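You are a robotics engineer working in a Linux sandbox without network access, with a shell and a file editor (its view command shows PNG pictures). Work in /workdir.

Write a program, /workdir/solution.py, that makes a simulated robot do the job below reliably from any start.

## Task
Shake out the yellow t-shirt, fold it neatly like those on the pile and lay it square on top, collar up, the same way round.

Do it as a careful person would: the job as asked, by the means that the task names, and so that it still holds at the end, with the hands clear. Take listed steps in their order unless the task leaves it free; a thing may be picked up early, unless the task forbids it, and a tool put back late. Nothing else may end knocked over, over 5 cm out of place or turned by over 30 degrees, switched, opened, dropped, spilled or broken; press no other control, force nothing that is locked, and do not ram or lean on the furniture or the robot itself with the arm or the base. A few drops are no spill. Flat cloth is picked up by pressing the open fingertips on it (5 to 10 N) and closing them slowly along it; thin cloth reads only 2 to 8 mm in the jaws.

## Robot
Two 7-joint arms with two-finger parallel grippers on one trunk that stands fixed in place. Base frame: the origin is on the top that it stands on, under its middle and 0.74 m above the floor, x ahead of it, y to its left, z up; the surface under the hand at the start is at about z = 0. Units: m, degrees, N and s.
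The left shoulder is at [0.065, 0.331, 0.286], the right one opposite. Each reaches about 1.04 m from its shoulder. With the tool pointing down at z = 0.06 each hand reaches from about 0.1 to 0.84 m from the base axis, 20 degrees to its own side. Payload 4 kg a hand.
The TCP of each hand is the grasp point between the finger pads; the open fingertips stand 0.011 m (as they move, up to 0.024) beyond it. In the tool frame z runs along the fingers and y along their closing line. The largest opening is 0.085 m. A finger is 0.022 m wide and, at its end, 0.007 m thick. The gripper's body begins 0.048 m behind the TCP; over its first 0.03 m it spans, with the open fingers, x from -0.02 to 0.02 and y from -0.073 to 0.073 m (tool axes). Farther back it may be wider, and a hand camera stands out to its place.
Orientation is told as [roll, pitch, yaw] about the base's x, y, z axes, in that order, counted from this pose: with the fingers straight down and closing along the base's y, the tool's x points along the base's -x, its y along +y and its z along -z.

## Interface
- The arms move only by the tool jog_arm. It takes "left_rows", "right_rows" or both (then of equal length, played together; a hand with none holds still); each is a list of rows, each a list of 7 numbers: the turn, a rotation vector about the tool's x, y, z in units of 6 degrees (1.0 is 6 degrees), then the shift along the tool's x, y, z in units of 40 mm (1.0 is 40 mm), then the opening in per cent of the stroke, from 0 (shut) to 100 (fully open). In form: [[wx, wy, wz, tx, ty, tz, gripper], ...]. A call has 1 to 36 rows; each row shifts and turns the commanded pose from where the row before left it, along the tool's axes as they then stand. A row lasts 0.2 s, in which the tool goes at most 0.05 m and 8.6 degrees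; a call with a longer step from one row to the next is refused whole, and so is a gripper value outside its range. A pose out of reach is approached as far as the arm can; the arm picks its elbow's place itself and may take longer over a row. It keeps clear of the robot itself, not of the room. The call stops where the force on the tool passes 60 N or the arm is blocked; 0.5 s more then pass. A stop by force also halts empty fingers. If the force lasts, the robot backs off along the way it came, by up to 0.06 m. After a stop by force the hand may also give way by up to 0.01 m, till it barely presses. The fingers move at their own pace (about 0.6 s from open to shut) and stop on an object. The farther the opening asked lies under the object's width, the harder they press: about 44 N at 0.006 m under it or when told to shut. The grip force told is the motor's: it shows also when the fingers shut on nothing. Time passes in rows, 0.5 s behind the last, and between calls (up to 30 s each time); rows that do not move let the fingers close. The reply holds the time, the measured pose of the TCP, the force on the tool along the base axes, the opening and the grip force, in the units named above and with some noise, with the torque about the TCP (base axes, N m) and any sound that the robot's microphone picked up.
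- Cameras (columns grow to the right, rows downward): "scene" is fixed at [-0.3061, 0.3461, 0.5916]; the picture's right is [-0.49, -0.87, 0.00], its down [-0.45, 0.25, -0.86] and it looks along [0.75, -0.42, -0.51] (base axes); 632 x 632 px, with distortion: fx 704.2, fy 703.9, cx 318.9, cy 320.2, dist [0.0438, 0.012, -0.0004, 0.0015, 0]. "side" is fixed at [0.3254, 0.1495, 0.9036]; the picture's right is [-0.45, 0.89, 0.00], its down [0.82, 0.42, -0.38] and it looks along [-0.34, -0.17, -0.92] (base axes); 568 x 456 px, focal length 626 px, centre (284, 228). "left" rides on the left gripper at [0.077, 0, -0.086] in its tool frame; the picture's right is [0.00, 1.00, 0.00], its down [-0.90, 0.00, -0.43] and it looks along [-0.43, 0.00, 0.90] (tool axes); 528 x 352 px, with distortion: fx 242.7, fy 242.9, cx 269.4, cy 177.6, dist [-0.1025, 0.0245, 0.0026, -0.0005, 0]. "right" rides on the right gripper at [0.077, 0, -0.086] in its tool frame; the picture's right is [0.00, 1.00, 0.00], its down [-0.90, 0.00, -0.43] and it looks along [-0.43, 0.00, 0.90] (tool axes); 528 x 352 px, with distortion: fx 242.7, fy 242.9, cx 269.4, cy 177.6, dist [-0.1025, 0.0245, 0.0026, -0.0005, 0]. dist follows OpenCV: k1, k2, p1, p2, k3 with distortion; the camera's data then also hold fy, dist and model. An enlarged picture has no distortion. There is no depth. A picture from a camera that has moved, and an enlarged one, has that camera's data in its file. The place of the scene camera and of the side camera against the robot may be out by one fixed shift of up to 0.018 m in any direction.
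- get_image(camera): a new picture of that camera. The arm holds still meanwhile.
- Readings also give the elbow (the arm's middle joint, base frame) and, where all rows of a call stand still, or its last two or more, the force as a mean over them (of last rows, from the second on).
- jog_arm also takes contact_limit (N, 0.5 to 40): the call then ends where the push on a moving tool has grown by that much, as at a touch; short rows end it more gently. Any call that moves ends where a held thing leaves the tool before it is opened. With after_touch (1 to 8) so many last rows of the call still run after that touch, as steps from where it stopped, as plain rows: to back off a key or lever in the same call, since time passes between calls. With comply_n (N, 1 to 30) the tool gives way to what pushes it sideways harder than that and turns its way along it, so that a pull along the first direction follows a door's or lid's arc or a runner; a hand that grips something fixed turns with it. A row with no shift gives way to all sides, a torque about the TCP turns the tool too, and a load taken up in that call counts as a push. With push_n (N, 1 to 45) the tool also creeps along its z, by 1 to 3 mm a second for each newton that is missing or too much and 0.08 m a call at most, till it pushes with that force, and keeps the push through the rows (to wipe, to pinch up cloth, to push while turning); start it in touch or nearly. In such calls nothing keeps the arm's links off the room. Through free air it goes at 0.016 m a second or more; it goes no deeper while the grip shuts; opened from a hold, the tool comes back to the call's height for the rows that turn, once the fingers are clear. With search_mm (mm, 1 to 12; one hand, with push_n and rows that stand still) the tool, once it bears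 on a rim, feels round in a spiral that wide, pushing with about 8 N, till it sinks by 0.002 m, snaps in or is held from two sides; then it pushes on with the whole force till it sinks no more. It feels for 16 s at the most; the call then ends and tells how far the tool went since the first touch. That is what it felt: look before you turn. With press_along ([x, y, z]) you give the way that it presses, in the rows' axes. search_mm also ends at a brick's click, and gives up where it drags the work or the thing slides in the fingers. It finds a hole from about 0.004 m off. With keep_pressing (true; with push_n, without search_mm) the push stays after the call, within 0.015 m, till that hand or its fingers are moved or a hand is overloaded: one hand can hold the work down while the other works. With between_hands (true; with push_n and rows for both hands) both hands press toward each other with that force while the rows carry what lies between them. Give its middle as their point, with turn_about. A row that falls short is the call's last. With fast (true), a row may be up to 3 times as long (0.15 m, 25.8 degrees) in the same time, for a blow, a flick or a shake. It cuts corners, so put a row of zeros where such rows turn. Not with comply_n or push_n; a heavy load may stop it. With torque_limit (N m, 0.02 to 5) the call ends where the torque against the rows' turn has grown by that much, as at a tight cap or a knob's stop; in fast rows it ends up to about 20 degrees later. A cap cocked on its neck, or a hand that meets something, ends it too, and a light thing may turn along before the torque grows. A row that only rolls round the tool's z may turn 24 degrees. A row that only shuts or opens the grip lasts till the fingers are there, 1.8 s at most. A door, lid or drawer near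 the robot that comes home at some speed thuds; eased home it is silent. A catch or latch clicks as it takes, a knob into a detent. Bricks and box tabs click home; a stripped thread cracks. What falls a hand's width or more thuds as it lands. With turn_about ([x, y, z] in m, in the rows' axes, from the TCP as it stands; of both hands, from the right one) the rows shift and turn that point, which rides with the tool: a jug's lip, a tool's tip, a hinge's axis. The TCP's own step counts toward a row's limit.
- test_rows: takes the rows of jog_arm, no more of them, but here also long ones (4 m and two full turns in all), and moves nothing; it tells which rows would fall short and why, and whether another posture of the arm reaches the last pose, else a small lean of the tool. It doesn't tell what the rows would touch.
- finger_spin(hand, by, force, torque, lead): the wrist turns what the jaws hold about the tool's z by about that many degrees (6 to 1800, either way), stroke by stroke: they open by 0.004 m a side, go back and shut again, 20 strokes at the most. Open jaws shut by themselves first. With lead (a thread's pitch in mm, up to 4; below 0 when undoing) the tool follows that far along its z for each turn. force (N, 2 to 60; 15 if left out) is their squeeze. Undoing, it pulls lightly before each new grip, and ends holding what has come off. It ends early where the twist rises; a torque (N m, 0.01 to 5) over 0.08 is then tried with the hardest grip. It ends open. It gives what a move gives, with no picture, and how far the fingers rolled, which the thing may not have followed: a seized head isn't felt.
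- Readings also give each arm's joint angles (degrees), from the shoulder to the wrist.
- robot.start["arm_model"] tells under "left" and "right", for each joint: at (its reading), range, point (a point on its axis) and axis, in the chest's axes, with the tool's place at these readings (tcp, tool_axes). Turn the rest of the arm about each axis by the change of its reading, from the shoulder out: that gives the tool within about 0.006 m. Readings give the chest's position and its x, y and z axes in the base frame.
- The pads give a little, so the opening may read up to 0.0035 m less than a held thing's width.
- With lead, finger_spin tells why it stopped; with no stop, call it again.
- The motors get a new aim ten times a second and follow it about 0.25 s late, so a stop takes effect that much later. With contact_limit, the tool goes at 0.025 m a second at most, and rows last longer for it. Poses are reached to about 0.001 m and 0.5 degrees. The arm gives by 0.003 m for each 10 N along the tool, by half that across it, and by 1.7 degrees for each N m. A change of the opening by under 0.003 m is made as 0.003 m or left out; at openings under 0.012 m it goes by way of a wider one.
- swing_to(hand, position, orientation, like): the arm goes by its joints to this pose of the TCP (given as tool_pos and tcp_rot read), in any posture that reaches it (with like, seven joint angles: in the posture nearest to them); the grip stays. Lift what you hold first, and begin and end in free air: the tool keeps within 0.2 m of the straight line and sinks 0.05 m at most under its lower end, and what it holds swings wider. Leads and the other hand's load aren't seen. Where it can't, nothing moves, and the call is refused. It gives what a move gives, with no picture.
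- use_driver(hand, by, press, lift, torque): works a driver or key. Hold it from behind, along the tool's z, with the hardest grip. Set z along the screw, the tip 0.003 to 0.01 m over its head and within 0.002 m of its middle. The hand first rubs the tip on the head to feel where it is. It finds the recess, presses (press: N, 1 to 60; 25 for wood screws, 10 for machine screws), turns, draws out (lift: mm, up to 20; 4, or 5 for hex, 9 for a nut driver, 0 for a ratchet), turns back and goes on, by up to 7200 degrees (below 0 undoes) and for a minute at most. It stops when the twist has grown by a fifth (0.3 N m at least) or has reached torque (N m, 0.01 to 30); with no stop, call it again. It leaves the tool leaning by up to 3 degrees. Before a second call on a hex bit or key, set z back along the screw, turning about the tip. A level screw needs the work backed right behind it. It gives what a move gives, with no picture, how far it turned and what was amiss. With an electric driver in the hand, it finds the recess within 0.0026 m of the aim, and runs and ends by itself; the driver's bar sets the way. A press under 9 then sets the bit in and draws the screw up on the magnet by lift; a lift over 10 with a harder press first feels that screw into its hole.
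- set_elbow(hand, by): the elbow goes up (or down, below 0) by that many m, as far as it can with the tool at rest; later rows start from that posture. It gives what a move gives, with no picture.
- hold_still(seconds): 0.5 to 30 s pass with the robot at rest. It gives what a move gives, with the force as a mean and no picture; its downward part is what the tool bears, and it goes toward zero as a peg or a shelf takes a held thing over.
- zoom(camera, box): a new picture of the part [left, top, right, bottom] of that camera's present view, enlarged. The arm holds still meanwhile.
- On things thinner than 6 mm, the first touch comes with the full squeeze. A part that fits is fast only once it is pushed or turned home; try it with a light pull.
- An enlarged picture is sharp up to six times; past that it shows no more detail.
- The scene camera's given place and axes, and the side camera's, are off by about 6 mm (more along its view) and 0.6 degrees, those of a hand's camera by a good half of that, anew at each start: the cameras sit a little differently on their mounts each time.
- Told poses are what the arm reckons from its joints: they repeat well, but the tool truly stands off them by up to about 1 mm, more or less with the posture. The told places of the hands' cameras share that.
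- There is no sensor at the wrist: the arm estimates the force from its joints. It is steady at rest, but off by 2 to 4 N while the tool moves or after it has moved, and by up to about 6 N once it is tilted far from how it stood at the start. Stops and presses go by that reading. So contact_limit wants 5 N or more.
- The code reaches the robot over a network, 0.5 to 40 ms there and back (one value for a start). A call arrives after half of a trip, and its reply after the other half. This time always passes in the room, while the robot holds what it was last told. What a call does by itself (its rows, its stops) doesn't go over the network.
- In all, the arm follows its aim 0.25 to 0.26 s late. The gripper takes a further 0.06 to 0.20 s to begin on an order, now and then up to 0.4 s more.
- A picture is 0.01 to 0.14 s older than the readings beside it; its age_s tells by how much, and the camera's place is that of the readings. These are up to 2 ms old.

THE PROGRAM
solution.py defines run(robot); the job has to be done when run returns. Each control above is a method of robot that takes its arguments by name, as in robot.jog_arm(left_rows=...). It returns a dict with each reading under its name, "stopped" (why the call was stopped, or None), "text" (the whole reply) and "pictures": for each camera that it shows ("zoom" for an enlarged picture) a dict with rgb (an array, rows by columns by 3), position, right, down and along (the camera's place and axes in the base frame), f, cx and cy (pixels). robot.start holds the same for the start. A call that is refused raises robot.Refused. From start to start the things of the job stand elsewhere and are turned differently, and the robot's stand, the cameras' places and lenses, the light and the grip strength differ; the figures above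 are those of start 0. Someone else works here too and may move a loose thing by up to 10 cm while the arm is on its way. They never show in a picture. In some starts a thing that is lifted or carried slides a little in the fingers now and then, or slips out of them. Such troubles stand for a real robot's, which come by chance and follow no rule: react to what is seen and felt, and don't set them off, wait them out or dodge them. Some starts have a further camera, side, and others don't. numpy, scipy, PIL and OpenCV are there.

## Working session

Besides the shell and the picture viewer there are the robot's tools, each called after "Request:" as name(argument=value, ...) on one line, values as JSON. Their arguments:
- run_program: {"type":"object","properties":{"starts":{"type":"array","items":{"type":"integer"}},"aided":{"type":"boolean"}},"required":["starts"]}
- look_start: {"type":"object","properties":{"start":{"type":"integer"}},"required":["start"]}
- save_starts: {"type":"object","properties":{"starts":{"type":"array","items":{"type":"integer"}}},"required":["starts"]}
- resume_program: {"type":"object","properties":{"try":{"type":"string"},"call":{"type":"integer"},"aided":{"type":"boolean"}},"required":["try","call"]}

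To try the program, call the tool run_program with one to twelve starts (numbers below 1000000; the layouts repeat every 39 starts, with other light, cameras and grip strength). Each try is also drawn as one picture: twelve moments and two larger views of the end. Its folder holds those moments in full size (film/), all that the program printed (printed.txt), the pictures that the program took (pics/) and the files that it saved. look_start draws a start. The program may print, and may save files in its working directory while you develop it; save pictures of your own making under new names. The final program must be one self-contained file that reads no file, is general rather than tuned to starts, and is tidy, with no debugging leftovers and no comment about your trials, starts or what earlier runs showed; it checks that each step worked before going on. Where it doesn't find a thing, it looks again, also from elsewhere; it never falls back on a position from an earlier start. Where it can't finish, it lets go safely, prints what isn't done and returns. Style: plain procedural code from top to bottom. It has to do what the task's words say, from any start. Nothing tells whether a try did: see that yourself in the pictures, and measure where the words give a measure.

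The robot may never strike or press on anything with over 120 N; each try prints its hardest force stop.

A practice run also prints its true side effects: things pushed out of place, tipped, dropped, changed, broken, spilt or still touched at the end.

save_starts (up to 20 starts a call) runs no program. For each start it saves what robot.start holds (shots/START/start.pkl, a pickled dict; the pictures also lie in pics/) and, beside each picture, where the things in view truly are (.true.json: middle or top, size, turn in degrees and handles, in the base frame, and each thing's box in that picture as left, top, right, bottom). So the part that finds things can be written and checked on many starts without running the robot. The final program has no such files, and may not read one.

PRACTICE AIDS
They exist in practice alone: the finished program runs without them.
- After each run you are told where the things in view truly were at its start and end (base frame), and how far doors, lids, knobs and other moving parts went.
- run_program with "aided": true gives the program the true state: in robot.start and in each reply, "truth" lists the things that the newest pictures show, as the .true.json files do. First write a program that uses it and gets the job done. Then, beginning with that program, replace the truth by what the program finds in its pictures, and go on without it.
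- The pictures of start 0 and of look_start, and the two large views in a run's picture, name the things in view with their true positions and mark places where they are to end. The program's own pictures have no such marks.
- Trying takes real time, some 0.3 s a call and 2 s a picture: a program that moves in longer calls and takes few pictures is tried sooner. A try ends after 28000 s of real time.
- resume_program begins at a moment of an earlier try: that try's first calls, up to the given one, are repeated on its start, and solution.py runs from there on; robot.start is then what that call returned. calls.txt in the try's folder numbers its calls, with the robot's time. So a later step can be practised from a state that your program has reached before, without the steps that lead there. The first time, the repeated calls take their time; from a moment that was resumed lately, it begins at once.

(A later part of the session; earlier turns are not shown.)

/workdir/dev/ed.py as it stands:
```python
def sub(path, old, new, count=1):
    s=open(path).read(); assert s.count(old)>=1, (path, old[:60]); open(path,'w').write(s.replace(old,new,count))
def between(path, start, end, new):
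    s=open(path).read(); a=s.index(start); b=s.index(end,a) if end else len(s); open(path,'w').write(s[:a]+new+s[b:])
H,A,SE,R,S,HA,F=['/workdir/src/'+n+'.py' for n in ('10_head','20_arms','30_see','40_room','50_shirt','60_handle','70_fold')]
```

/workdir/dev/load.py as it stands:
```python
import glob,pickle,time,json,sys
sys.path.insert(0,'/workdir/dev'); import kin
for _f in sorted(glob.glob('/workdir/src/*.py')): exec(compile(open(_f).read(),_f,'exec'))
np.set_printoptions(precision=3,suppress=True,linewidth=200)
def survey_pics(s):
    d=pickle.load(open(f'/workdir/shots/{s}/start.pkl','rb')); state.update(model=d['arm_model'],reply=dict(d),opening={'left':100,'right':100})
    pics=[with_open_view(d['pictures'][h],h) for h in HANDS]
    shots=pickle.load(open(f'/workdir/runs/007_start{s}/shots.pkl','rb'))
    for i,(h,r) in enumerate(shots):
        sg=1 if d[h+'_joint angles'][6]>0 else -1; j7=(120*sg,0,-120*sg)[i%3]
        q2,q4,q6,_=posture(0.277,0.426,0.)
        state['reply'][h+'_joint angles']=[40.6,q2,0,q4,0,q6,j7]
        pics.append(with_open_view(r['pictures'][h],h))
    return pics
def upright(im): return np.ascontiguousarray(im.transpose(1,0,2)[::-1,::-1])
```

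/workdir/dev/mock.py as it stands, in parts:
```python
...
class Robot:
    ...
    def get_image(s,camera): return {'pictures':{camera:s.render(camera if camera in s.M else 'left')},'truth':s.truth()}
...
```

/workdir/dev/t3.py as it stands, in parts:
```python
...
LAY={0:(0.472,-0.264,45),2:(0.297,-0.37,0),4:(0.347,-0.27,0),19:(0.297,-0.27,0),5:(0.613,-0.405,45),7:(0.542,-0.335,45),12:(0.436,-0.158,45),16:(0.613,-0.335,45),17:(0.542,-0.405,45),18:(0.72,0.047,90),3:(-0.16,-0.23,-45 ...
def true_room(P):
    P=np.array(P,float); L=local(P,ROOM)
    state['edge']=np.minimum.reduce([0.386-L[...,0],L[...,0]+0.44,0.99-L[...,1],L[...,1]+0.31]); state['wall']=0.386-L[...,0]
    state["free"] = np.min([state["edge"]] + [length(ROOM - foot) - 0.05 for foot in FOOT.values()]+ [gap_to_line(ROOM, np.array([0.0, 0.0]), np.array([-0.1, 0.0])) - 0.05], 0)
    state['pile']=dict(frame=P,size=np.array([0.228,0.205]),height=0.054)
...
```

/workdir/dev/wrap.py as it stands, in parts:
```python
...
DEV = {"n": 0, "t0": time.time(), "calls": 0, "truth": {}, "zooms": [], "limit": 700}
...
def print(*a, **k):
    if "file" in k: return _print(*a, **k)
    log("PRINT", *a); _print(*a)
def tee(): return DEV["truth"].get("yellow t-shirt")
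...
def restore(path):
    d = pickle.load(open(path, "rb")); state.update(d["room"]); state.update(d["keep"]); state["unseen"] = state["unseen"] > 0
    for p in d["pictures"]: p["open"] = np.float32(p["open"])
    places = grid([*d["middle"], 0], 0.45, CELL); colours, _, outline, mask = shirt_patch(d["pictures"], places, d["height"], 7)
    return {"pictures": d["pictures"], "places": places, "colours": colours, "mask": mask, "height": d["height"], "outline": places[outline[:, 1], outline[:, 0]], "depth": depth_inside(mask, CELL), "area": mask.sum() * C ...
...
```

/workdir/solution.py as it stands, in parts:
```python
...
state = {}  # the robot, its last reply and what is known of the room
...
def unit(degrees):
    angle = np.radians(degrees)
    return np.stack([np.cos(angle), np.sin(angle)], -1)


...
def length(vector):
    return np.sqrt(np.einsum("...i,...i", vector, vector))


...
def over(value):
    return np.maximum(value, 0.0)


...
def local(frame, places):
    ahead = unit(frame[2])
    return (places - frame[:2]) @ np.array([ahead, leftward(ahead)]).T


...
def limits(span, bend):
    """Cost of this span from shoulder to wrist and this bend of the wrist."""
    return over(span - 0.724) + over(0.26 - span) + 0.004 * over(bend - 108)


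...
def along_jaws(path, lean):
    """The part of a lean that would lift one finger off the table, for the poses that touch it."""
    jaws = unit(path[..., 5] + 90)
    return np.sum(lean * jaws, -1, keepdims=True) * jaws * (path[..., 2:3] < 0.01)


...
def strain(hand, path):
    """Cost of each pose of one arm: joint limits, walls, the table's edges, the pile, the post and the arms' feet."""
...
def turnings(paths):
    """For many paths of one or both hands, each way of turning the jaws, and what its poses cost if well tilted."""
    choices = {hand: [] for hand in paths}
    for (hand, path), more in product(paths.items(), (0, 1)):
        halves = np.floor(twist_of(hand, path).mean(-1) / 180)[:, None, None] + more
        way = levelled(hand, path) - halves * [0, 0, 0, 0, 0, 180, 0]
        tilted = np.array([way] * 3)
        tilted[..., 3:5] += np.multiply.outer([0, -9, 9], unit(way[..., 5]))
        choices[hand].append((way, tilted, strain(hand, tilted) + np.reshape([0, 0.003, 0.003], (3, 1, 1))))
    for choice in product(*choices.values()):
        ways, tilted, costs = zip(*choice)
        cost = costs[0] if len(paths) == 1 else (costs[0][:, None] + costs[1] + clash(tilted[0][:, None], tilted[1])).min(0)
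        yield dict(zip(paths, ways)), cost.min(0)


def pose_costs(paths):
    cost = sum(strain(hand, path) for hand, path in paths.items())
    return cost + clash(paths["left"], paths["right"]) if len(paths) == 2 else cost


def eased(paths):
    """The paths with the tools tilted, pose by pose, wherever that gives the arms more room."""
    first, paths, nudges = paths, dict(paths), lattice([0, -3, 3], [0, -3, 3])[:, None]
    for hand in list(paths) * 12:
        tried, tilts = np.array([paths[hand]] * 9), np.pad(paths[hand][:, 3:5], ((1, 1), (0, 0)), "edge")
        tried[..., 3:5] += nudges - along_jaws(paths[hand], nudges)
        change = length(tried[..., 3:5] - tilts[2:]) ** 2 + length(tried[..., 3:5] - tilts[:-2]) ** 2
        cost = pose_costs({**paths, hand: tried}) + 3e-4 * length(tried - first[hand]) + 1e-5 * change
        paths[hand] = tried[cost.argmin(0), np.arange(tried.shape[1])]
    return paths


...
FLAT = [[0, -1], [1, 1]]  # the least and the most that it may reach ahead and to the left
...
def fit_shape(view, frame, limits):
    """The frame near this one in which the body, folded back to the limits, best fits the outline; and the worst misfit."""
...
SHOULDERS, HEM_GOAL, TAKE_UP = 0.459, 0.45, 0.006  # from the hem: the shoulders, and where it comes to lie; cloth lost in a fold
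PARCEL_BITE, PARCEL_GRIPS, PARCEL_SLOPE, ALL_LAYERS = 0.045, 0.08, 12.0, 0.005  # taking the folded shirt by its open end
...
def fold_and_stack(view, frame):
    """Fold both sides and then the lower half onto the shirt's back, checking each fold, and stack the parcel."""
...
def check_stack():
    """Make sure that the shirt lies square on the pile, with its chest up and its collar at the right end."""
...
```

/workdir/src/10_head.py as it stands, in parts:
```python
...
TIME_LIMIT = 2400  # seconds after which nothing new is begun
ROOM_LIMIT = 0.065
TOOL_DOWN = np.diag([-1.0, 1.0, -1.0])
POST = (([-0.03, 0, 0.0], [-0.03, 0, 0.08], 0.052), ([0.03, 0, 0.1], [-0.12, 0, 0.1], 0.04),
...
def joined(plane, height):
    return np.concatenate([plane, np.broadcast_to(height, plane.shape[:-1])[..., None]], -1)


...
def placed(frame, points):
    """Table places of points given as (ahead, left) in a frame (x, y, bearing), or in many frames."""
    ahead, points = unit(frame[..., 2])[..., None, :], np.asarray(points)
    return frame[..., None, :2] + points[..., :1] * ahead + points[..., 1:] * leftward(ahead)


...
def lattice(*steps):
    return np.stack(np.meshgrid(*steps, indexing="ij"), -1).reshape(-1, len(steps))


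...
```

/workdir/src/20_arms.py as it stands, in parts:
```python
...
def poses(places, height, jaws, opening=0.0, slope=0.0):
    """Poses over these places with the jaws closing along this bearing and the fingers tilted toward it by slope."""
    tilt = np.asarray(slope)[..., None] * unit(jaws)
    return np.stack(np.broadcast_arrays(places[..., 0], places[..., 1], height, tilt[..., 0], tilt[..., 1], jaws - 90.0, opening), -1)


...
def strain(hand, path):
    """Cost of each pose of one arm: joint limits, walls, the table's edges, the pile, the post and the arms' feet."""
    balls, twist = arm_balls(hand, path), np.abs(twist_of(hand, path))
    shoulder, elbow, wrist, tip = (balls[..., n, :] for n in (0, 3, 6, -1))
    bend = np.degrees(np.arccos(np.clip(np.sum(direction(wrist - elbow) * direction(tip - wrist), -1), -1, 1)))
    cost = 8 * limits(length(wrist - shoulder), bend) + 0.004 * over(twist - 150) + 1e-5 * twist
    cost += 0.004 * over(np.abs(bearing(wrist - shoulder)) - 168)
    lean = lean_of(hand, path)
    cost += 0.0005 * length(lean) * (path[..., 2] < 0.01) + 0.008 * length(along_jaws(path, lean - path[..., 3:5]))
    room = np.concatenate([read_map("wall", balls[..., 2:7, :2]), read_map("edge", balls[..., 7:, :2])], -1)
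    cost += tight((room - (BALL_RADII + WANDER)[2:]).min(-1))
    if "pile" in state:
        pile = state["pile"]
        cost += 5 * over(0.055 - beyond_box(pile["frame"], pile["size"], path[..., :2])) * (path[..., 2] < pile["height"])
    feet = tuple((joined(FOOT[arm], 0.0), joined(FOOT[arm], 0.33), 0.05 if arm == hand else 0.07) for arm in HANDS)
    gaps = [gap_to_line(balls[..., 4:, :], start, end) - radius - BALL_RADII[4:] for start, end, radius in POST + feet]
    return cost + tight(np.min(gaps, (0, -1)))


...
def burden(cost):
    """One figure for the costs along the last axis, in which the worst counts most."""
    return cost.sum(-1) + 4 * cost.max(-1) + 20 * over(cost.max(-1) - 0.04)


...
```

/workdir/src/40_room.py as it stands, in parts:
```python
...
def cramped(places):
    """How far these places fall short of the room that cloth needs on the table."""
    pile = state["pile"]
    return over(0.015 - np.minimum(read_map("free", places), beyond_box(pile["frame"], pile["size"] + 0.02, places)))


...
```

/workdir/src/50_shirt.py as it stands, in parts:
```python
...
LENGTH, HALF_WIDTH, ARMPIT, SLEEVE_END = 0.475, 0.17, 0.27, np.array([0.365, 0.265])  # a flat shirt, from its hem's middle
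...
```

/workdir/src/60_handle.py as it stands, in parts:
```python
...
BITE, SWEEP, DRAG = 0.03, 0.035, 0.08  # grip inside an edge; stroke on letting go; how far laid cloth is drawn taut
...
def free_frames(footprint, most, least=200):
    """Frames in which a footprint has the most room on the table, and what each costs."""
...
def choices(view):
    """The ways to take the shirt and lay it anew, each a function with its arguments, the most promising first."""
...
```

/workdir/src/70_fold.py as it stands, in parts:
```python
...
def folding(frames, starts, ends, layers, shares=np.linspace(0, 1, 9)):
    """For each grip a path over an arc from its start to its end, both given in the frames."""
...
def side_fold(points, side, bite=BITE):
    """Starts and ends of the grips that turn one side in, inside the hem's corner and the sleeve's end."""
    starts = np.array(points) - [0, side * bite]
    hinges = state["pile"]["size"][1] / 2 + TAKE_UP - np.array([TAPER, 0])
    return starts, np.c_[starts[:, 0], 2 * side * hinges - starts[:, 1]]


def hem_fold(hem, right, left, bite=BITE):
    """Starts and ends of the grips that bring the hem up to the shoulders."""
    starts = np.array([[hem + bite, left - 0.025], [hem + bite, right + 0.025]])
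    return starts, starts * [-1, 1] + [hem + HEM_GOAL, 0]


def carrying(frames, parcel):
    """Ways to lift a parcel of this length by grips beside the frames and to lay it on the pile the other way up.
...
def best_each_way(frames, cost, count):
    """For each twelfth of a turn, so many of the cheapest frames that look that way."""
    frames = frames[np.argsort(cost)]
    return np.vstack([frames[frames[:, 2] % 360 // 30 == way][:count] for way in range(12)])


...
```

View /workdir/v/t5_0.png

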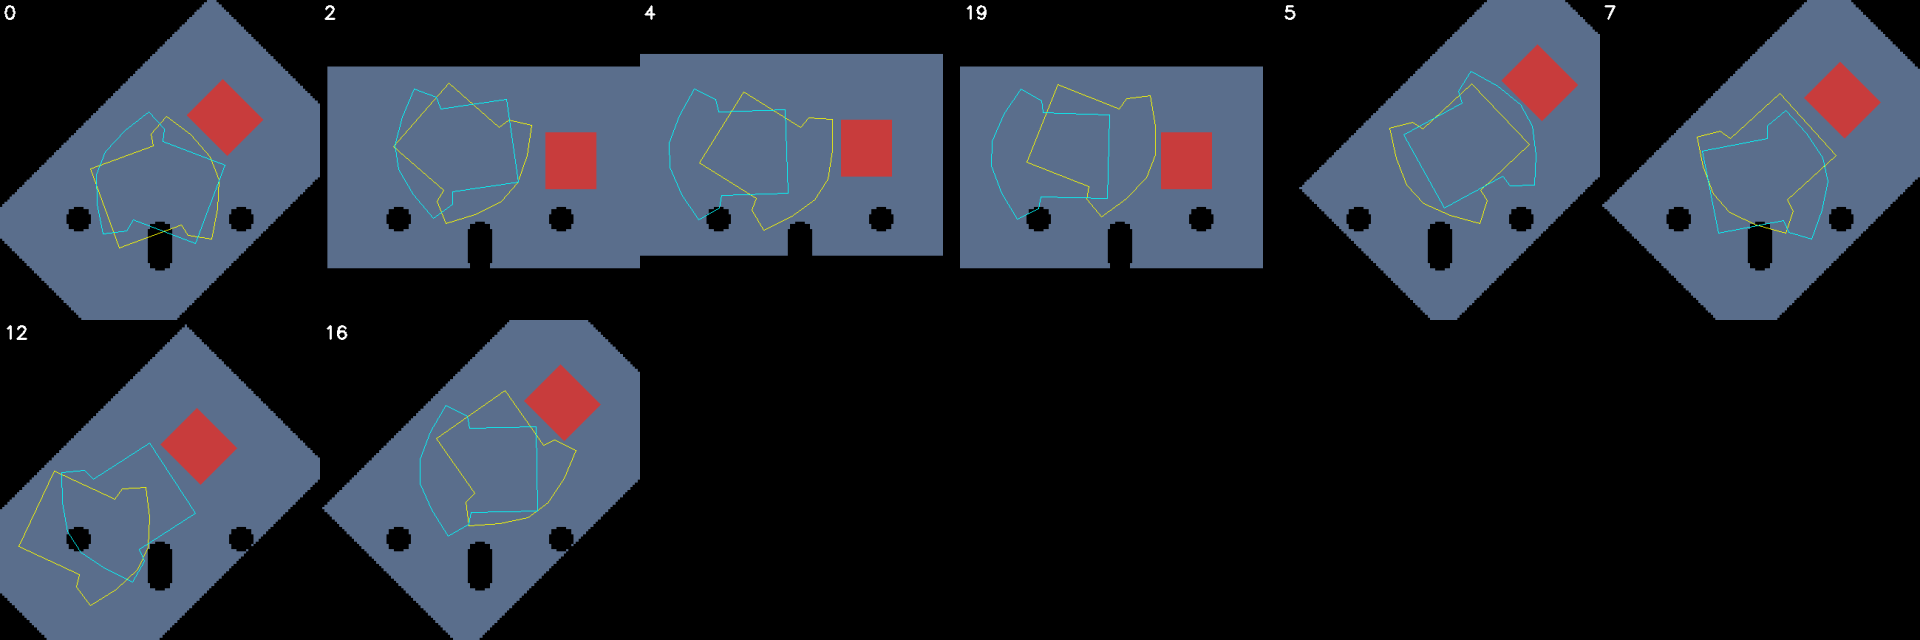

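View /workdir/v/t5_17.png

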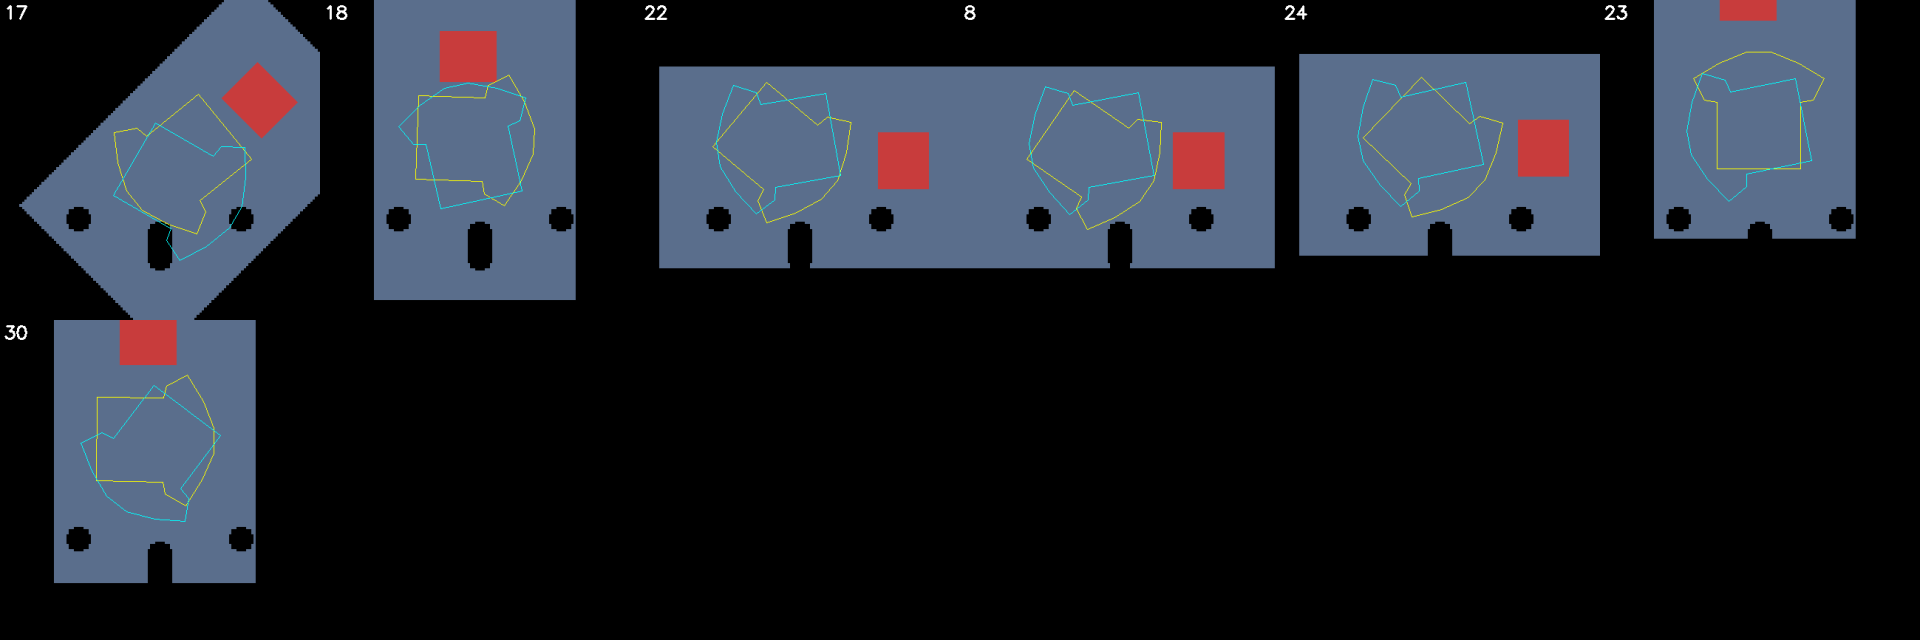

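```bash
cd /workdir && python3 - <<'E'
import json,glob,numpy as np
from collections import defaultdict
G=defaultdict(list)
for st in range(39):
    T={t['name']:t for f in glob.glob(f'shots/{st}/pics/000_*.true.json') for t in json.load(open(f))['things']}
    r=T.get('folded red t-shirt'); y=T.get('yellow t-shirt')
    G[r and (*np.round(r['centre'][:2],3).tolist(),r['yaw']+90)].append((st,y and np.round(y['centre'][:2],2).tolist()))
for k,v in sorted(G.items(),key=lambda kv:str(kv[0] and kv[0][::-1])): print(k,v)
E
sed -n 1,60p dev/c1.py | head -40
```

```text
(0.297, -0.27, 0.0) [(19, [0.37, 0.17])]
(0.347, -0.27, 0.0) [(4, [0.38, 0.22]), (32, [0.44, 0.2])]
(0.297, -0.32, 0.0) [(8, [0.39, 0.15]), (26, [0.3, 0.18]), (29, [0.39, 0.12])]
(0.347, -0.32, 0.0) [(11, [0.4, 0.14]), (13, [0.37, 0.11]), (25, [0.44, 0.12]), (34, [0.36, 0.16])]
(0.297, -0.37, 0.0) [(1, [0.32, 0.13]), (2, [0.39, 0.08]), (10, [0.31, 0.1]), (31, [0.38, 0.13])]
(0.297, -0.42, 0.0) [(22, [0.39, 0.07])]
(0.347, -0.42, 0.0) [(24, [0.42, 0.05]), (33, [0.45, 0.04]), (35, [0.42, 0.05]), (37, [0.44, 0.03])]
(0.436, -0.158, 45.0) [(12, [0.1, 0.18])]
(0.472, -0.264, 45.0) [(0, [0.2, 0.04])]
(0.542, -0.335, 45.0) [(7, [0.21, -0.03]), (14, [0.27, -0.05]), (36, [0.28, 0.07])]
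(0.613, -0.335, 45.0) [(16, [0.36, 0.05]), (38, [0.29, -0.01])]
(0.542, -0.405, 45.0) [(17, [0.29, -0.12]), (21, [0.26, -0.08])]
(0.613, -0.405, 45.0) [(5, [0.37, -0.08]), (6, [0.37, -0.05]), (15, [0.32, -0.08]), (20, [0.28, -0.08])]
(0.72, 0.047, 90.0) [(18, [0.28, 0.11])]
None [(3, [0.25, 0.09]), (9, [0.26, -0.14]), (23, [0.5, 0.08]), (27, [0.26, -0.07]), (28, [0.39, -0.0]), (30, [0.36, 0.08])]
exec(open('/workdir/dev/load.py').read())
import re
d=pickle.load(open('/workdir/shots/2/start.pkl','rb')); M=d['arm_model']
state.update(model=M,opening={'left':0,'right':0})
for f in sorted(glob.glob('runs/01[345]_start*/log.txt')):
    for l in open(f):
        if 'TEXT' not in l or 'would meet' not in l and 'joint 1' not in l and 'joint 6' not in l: continue
        m=re.search(r'(left|right) hand out of reach.*?row \d+: ([^;]*); short by ([\d.]+)',l)
        qs=re.findall(r'q(\[[^\]]*\])',l)
        if len(qs)<2 or not m: continue
        rep={'chest position':[0,0,0.2858]}
        for h,q in zip(HANDS,qs):
            q=eval(q); p,R,pts,_=kin.fk(M[h],q); rep[h+'_tool_pos']=p; rep[h+'_tcp_rot']=Rotation.from_matrix(R@TOOL_DOWN).as_euler('xyz',degrees=True); rep[h+'_joint angles']=q
        state['reply']=rep; h=m[1]; pose=where(h); balls=arm_balls(h,pose)
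        feet = tuple((joined(FOOT[arm], 0.0), joined(FOOT[arm], 0.33), 0.05 if arm == h else 0.07) for arm in HANDS)
        gaps = np.array([gap_to_line(balls[4:], s, e) - r - BALL_RADII[4:] for s, e, r in POST + feet])
        i=np.unravel_index(gaps.argmin(),gaps.shape)
        G=length(arm_balls('left',where('left'))[:,None]-arm_balls('right',where('right')))-BALL_RADII[:,None]-BALL_RADII
        print(f[5:17],l[:15],h[0],m[2][-14:],m[3],pose[:3].round(2),'gap %.3f'%gaps.min(),(int(i[0]),int(i[1])+4),'arms %.3f'%G.min(),[int(k) for k in np.unravel_index(G.argmin(),G.shape)],np.round(rep[h+'_joint angles']))
```

```bash
cd /workdir && python3 - <<'E'
import pickle
d=pickle.load(open('/workdir/shots/2/start.pkl','rb')); print(d['arm_model']['left']['range'])
E
cat > dev/t6.py <<'E'
# which relaxations open up the tight layouts
import sys
src=open('/workdir/dev/t3.py').read().split("if __name__")[0]; exec(src)
state['holds']=[]; state['dice']=np.random.default_rng(0); ROOM_LIMIT=9
def jobs_of(frames,sleeve,bite):
    half=0.104
    folds=[side_fold([[0.022, side * HALF_WIDTH], [0.35, side * sleeve]], side, bite) for side in (1, -1)]
    jobs = [folding(frames, *fold, 0.014, np.array([0.0, 1.0])) for fold in folds + [hem_fold(0.0, -half, half, bite)]]
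    jobs.append([poses(placed(frames, [[-SWEEP, side], [LENGTH + DRAG, side]]), np.array([0.012, LENGTH + 0.02]), frames[:, 2:]) for side in (0.15, -0.15)])
    carries = carrying(joined(placed(frames, [[HEM_GOAL / 2 + PARCEL_BITE, 0]])[:, 0], frames[:, 2]), SHOULDERS / 2)
    jobs.append([path[:, :1] for path in carries[0]])
    footprint = np.vstack([lattice(np.linspace(-0.01, LENGTH - 0.03, 10), np.linspace(-HALF_WIDTH, HALF_WIDTH, 12)), lattice([0.28], [-0.2, 0.2]), lattice([0.365], [-0.22, 0.22]), lattice([LENGTH], [-0.05, 0.05])])
    return np.transpose([4 * cramped(placed(frames, footprint)).max(-1), *map(job_cost, jobs)]),footprint
for s in map(int,sys.argv[1:]):
    true_room(LAY[s]); state['pile']['size']=np.array([0.232,0.208])
    for sleeve,bite in ((0.21,0.015),):
        frames=free_frames(jobs_of(np.zeros((1,3)),sleeve,bite)[1],1200,2500)[0]
        for nudge in (0.02,0.012,0.007,0.004):
            frames=best_each_way(frames,burden(jobs_of(frames,sleeve,bite)[0]),4)
            frames=np.vstack([frames] + [frames + state["dice"].normal(0, nudge, frames.shape) * [1, 1, 300] for _ in range(8)])
        frames=best_each_way(frames,burden(jobs_of(frames,sleeve,bite)[0]),1); c=jobs_of(frames,sleeve,bite)[0]
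        for n in burden(c).argsort()[:4]: print(s,sleeve,frames[n],'room L R hem lay pick',c[n].round(2))
E
export OMP_NUM_THREADS=1 OPENBLAS_NUM_THREADS=1; (python3 dev/t6.py 7 17 19 18 > /tmp/a.txt 2>&1 &  python3 dev/t6.py 0 12 5 4 > /tmp/b.txt 2>&1; wait); cat /tmp/a.txt /tmp/b.txt
```

```text
[[-175.0, 175.0], [-126.0, 126.0], [-175.0, 175.0], [2.0, 145.0], [-175.0, 175.0], [-117.0, 117.0], [-175.0, 175.0]]
7 0.21 [  0.494  -0.111 139.863] room L R hem lay pick [0.01 0.05 0.08 0.02 0.08 0.02]
7 0.21 [  0.215   0.22  -63.774] room L R hem lay pick [0.   0.05 0.08 0.03 0.06 0.02]
7 0.21 [  0.195   0.233 -59.652] room L R hem lay pick [0.   0.09 0.09 0.08 0.06 0.02]
7 0.21 [   0.505    0.071 -142.584] room L R hem lay pick [0.   0.01 0.09 0.02 0.12 0.02]
17 0.21 [  0.443  -0.268 123.34 ] room L R hem lay pick [0.03 0.03 0.02 0.02 0.02 0.02]
17 0.21 [  0.429  -0.262 119.915] room L R hem lay pick [0.   0.07 0.06 0.01 0.07 0.02]
17 0.21 [  0.23    0.099 -51.75 ] room L R hem lay pick [0.07 0.06 0.09 0.07 0.09 0.02]
17 0.21 [  0.108  -0.026 -23.02 ] room L R hem lay pick [0.12 0.01 0.05 0.12 0.13 0.02]
19 0.21 [ 0.297  0.047 75.003] room L R hem lay pick [0.   0.02 0.01 0.01 0.01 0.03]
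19 0.21 [ 0.173  0.077 50.352] room L R hem lay pick [0.   0.03 0.01 0.03 0.03 0.03]
19 0.21 [  0.438  -0.045 102.048] room L R hem lay pick [0.   0.04 0.02 0.01 0.03 0.02]
19 0.21 [   0.391    0.329 -110.045] room L R hem lay pick [0.03 0.01 0.05 0.05 0.   0.02]
18 0.21 [ 0.361 -0.218 89.55 ] room L R hem lay pick [0.   0.03 0.01 0.01 0.02 0.02]
18 0.21 [ 0.354 -0.213 90.479] room L R hem lay pick [0.   0.03 0.01 0.02 0.02 0.02]
18 0.21 [  0.354   0.258 -87.242] room L R hem lay pick [0.   0.03 0.04 0.02 0.04 0.02]
18 0.21 [  0.393   0.241 -94.677] room L R hem lay pick [0.   0.01 0.04 0.02 0.05 0.02]
0 0.21 [ 0.147 -0.239 57.071] room L R hem lay pick [0.12 0.12 0.07 0.1  0.13 0.02]
0 0.21 [  0.18    0.244 -55.327] room L R hem lay pick [0.1  0.1  0.08 0.13 0.12 0.02]
0 0.21 [ 0.093 -0.242 62.288] room L R hem lay pick [0.12 0.14 0.02 0.1  0.13 0.03]
0 0.21 [  0.158   0.228 -62.337] room L R hem lay pick [0.11 0.01 0.14 0.14 0.15 0.02]
12 0.21 [ 0.123 -0.211 68.145] room L R hem lay pick [0.18 0.19 0.09 0.04 0.11 0.03]
12 0.21 [ -0.022   0.524 -58.407] room L R hem lay pick [0.16 0.15 0.14 0.15 0.13 0.18]
12 0.21 [ -0.01    0.518 -60.135] room L R hem lay pick [0.2  0.16 0.14 0.14 0.17 0.14]
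12 0.21 [ -0.053   0.339 -29.496] room L R hem lay pick [0.2  0.07 0.02 0.2  0.02 0.21]
5 0.21 [  0.501  -0.217 131.581] room L R hem lay pick [0.   0.01 0.01 0.01 0.   0.02]
5 0.21 [  0.265   0.105 -50.   ] room L R hem lay pick [0.   0.02 0.01 0.02 0.01 0.02]
5 0.21 [  0.17    0.001 -19.841] room L R hem lay pick [0.02 0.02 0.01 0.02 0.02 0.01]
5 0.21 [  0.368   0.103 -95.412] room L R hem lay pick [0.05 0.01 0.03 0.04 0.03 0.02]
4 0.21 [ 0.279  0.055 60.666] room L R hem lay pick [0.   0.01 0.01 0.01 0.01 0.01]
4 0.21 [ 0.28   0.061 59.523] room L R hem lay pick [0.   0.01 0.01 0.01 0.01 0.01]
4 0.21 [  0.455  -0.04  104.424] room L R hem lay pick [0.   0.03 0.01 0.01 0.02 0.02]
4 0.21 [  0.37    0.331 -76.518] room L R hem lay pick [0.01 0.03 0.03 0.03 0.04 0.01]
```

```bash
cd /workdir && python3 - <<'E'
exec(open('/workdir/dev/ed.py').read())
sub(A,'over(0.26 - span)','over(0.252 - span)')
sub(A,'''    cost += 0.0005 * length(lean) * (path[..., 2] < 0.01) + 0.008 * length(along_jaws(path, lean - path[..., 3:5]))
''','''    cost += 0.0005 * length(lean) * (path[..., 2] < 0.01) + ASKEW * length(along_jaws(path, lean - path[..., 3:5]))
    cost += 0.01 * over(length(along_jaws(path, lean)) - 11)
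''')
sub(H,'ROOM_LIMIT = 0.065\n','ROOM_LIMIT, ASKEW = 0.065, 0.003  # the latter for each degree that lifts one finger off the table\n')
between(A,'        tilted = np.array([way] * 3)','    for choice in product','''        nudges = np.array([0 * unit(way[..., 5])] + [tilt * unit(way[..., 5] + turn) for turn, tilt in product((0, 90), (-11, 11))])
        tilted = way + np.insert(np.zeros(nudges.shape[:-1] + (5,)), [3, 3], nudges, -1)
        choices[hand].append((way, tilted, strain(hand, tilted) + 3e-4 * length(nudges) + ASKEW * length(along_jaws(way, nudges))))
''')
sub(A,'''        tried[..., 3:5] += nudges - along_jaws(paths[hand], nudges)
''','''        tried[..., 3:5] += nudges[..., :1] * unit(tried[..., 5]) + nudges[..., 1:] * unit(tried[..., 5] + 90)
''')
sub(A,'''        cost = pose_costs({**paths, hand: tried}) + 3e-4 * length(tried - first[hand]) + 1e-5 * change
''','''        added = (tried - first[hand])[..., 3:5]
        cost = pose_costs({**paths, hand: tried}) + 3e-4 * length(added) + ASKEW * length(along_jaws(tried, added)) + 1e-5 * change
''')
E
cat > dev/b5.py <<'E'
V = dict(pkl="013_start4/view06.pkl"); V.update(eval(open("/workdir/dev/variants.txt").read()))
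def report():
    state["robot"].get_image(camera="scene")
    t, r = tee(), DEV["truth"]["folded red t-shirt"]; P = np.r_[r["centre"][:2], r["yaw"] + 90]
    print("corners", local(P, np.array(t["corners"])[:, :2]).round(3).tolist(), "own", local(P, np.array(t["own_corners"])[:, :2]).round(3).tolist(),
          "neck", local(P, np.array(t["neck"][:2])).round(3), t["neck"][2], "top", t["top_z"], "open", t["lies_open"])
def dev_run(robot):
    state.update(robot=robot, reply=robot.start, dice=np.random.default_rng(0))
    view = restore("/workdir/runs/" + V["pkl"]); DEV["limit"] = 2000
    globals().update(V.get("set", {}))
    fold_and_stack(view, fit_shape(view, state["laid"], FLAT)[0])
    try: check_stack()
    except Trouble as e: print(e)
    report()
E
echo 'dict(set=dict(EDGE_SLOPE=-10.0))' > dev/variants.txt; cat src/*.py dev/wrap.py dev/b5.py > solution.py; python3 -c "import ast;ast.parse(open('solution.py').read())"; export OMP_NUM_THREADS=1 OPENBLAS_NUM_THREADS=1; (python3 dev/t6.py 7 17 > /tmp/a.txt 2>&1 &  python3 dev/t6.py 0 12 > /tmp/b.txt 2>&1; wait); cat /tmp/a.txt /tmp/b.txt
```

```text
7 0.21 [  0.242   0.199 -67.053] room L R hem lay pick [0.02 0.05 0.05 0.02 0.02 0.02]
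7 0.21 [  0.205   0.225 -60.   ] room L R hem lay pick [0.   0.05 0.05 0.03 0.02 0.02]
7 0.21 [   0.52     0.059 -143.43 ] room L R hem lay pick [0.   0.04 0.06 0.02 0.06 0.02]
7 0.21 [ 0.15  -0.254 49.962] room L R hem lay pick [0.   0.05 0.01 0.07 0.05 0.02]
17 0.21 [  0.435  -0.261 122.871] room L R hem lay pick [0.02 0.03 0.02 0.01 0.03 0.02]
17 0.21 [  0.444  -0.272 119.387] room L R hem lay pick [0.02 0.03 0.05 0.03 0.06 0.02]
17 0.21 [ 0.087 -0.253 56.766] room L R hem lay pick [0.05 0.06 0.02 0.09 0.09 0.02]
17 0.21 [  0.239   0.11  -51.766] room L R hem lay pick [0.07 0.09 0.08 0.02 0.03 0.02]
0 0.21 [ 0.133 -0.24  60.206] room L R hem lay pick [0.05 0.08 0.06 0.08 0.05 0.02]
0 0.21 [ 0.101 -0.24  56.649] room L R hem lay pick [0.09 0.08 0.01 0.09 0.04 0.02]
0 0.21 [  0.134   0.227 -64.954] room L R hem lay pick [0.09 0.01 0.09 0.09 0.03 0.02]
0 0.21 [  0.149   0.234 -59.913] room L R hem lay pick [0.08 0.01 0.1  0.1  0.04 0.02]
12 0.21 [ -0.065   0.353 -31.449] room L R hem lay pick [0.14 0.04 0.02 0.14 0.01 0.11]
12 0.21 [ -0.065   0.344 -27.66 ] room L R hem lay pick [0.14 0.05 0.01 0.14 0.05 0.14]
12 0.21 [ 0.119 -0.211 70.181] room L R hem lay pick [0.16 0.15 0.01 0.05 0.06 0.05]
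12 0.21 [   0.207    0.491 -126.083] room L R hem lay pick [0.16 0.12 0.16 0.16 0.15 0.11]
```

Request:
resume_program(try="013_start4", call=88, aided=true)

```text
start 4: the program ran to its end; ended at 322 s after 47 calls; force stops 0; side effects: none; picture: runs/022_start4/film.png
truly, at the start (base frame, m): yellow t-shirt middle [0.378, 0.223, 0.03], its own corners (two of the hem, then the upper outer ends) [[0.312, 0.269, 0.002], [0.357, 0.2, 0.005], [0.337, 0.147, 0.001], [0.356, 0.326, 0.001]], the middle of its top edge [0.462, 0.166, 0.009], 17% lying open; folded red t-shirt middle [0.347, -0.27, 0.052], turned -90.0 degrees; folded cream t-shirt middle [0.358, -0.271, 0.031], turned -89.0 degrees; folded green t-shirt middle [0.35, -0.268, 0.01], turned -91.0 degrees
truly, at the end (base frame, m): yellow t-shirt middle [0.34, -0.263, 0.073], its own corners (two of the hem, then the upper outer ends) [[0.441, -0.179, 0.069], [0.446, -0.354, 0.067], [0.384, -0.253, 0.077], [0.389, -0.257, 0.072]], the middle of its top edge [0.468, -0.245, 0.06], 30% lying open; folded red t-shirt middle [0.347, -0.27, 0.052], turned -90.0 degrees; folded cream t-shirt middle [0.358, -0.271, 0.031], turned -89.0 degrees
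corners [[-0.106, -0.102], [0.116, -0.099], [0.107, 0.118], [-0.11, 0.107]] own [[0.094, 0.091], [0.099, -0.084], [0.037, 0.017], [0.042, 0.013]] neck [0.121 0.025] 0.06 top 0.102 open 0.3
```

```bash
cd /workdir && grep -vE "swing|closed|release" runs/022_start4/log.txt | cut -c1-210 | head -50; python3 dev/views.py v/a.png 5 330 runs/022_start4
```

```text
  222  698 #0 fit [[0, -1], [1, 1]] [   0.468    0.329 -120.54 ] 0.007
  222  698 #0 plan fold_over [0.01 0.   0.   0.   0.   0.   0.   0.   0.  ]
  229  713 #3 pinched l[  0.586   0.235   0.003 239.518] F[2.8, -1.8, 4.3] w2.4/14 e0.01 r[   0.488   -0.105    0.003 -120.944] F[2.5, -1.1, 6.6] w2.0/30 e0.04
  234  740 #5 DONE fold_side
  239  746 #9 VIEW 1 fold_side 2 area 0.135 ([[0.327, 0.425], [0.514, 0.307], [0.256, 0.025], [0.143, 0.079]], [0.227, -0.064, 0.002], 0.76, 0.026)
  239  746 #9 fit [[0, -1], [1, 1]] [   0.45     0.343 -122.68 ] 0.040
  239  746 #9 fit [[0.0, -1.0], [1.0, 0.101]] [   0.476    0.331 -120.14 ] 0.010
  239  746 #9 plan fold_over [0.02 0.01 0.   0.   0.   0.   0.   0.   0.  ]
  247  767 #13 pinched l[  0.342   0.383   0.003 240.209] F[-1.5, 2.6, 12.5] w2.4/8 e0.01 r[   0.115    0.087    0.004 -120.173] F[-2.8, 2.3, 8.9] w3.3/30 e0.02
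  251  790 #15 DONE fold_side
  256  795 #18 VIEW 2 fold_side 1 area 0.097 ([[0.427, 0.367], [0.51, 0.309], [0.268, 0.022], [0.263, 0.002]], [0.223, -0.062, 0.002], 0.57, 0.037)
  256  795 #18 fit [[0.0, -1.0], [1.0, 0.101]] [   0.501    0.32  -120.56 ] 0.043
  256  795 #18 fit [[0.0, -0.101], [1.0, 0.101]] [   0.477    0.336 -120.42 ] 0.012
  256  796 #18 plan fold_over [0.02 0.   0.   0.   0.   0.   0.   0.01 0.01]
  266  813 #22 pinched l[  0.396   0.351   0.006 149.675] F[2.3, 3.8, 13.6] w4.4/5 e0.02 r[   0.531    0.271    0.005 -210.408] F[0.4, 2.1, 3.7] w2.9/8 e0.01
  272  845 #24 DONE fold_hem
  277  850 #27 VIEW 3 fold_hem 1 area 0.047 ([[0.197, -0.03], [0.301, -0.071], [0.269, 0.032], [0.263, 0.012]], [0.223, -0.051, 0.002], 0.29, 0.041)
  277  851 #27 fit [[0.0, -0.101], [1.0, 0.101]] [   0.458    0.21  -133.12 ] 0.134
  277  851 #27 fit [[0.225, -0.101], [1.0, 0.101]] [   0.471    0.336 -119.36 ] 0.025
  283  855 #30 mark 0.017
  283  855 #30 mark 0.006
  283  855 #30 pile {'frame': array([ 0.349, -0.27 ,  1.061]), 'size': array([0.224, 0.204]), 'height': np.float64(0.056500292431535266)} {'centre': [0.347, -0.27, 0.052], 'yaw': -90.0}
  283  855 #30 sides [ 0.224 -0.106  0.446  0.102] size [0.222 0.208]
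  283  856 #30 plan stack [0.02 0.   0.   0.   0.   0.   0.   0.   0.   0.   0.   0.   0.  ]
  298  886 #36 pinched l[  0.268   0.138   0.006 150.299] F[3.0, 2.9, 17.5] w9.2/30 e0.05 r[   0.407    0.064    0.007 -208.84 ] F[0.6, 3.8, 9.3] w7.9/29 e0.01
  311  987 #41 DONE stack
  322  995 #46 VIEW 4 stack 1 area 0.050 ([[0.441, -0.179], [0.446, -0.354], [0.384, -0.253], [0.389, -0.257]], [0.468, -0.245, 0.06], 0.3, 0.102)
  322  995 #46 sides [-0.111 -0.108  0.119  0.106] size [0.229 0.214]
  322  995 #46 print [ 0.324 -0.26 ]
  322  996 #47 PRINT corners [[-0.106, -0.102], [0.116, -0.099], [0.107, 0.118], [-0.11, 0.107]] own [[0.094, 0.091], [0.099, -0.084], [0.037, 0.017], [0.042, 0.013]] neck [0.121 0.025] 0.06 top 0.102 open 0.3
  322  996 #47 TRUTH {'name': 'yellow t-shirt', 'centre': [0.34, -0.263, 0.073], 'corners': [[0.241, -0.372, 0.082], [0.463, -0.369, 0.073], [0.454, -0.152, 0.069], [0.237, -0.163, 0.08]], 'top_z': 0.102, 'own_
  322  996 #47 END
```

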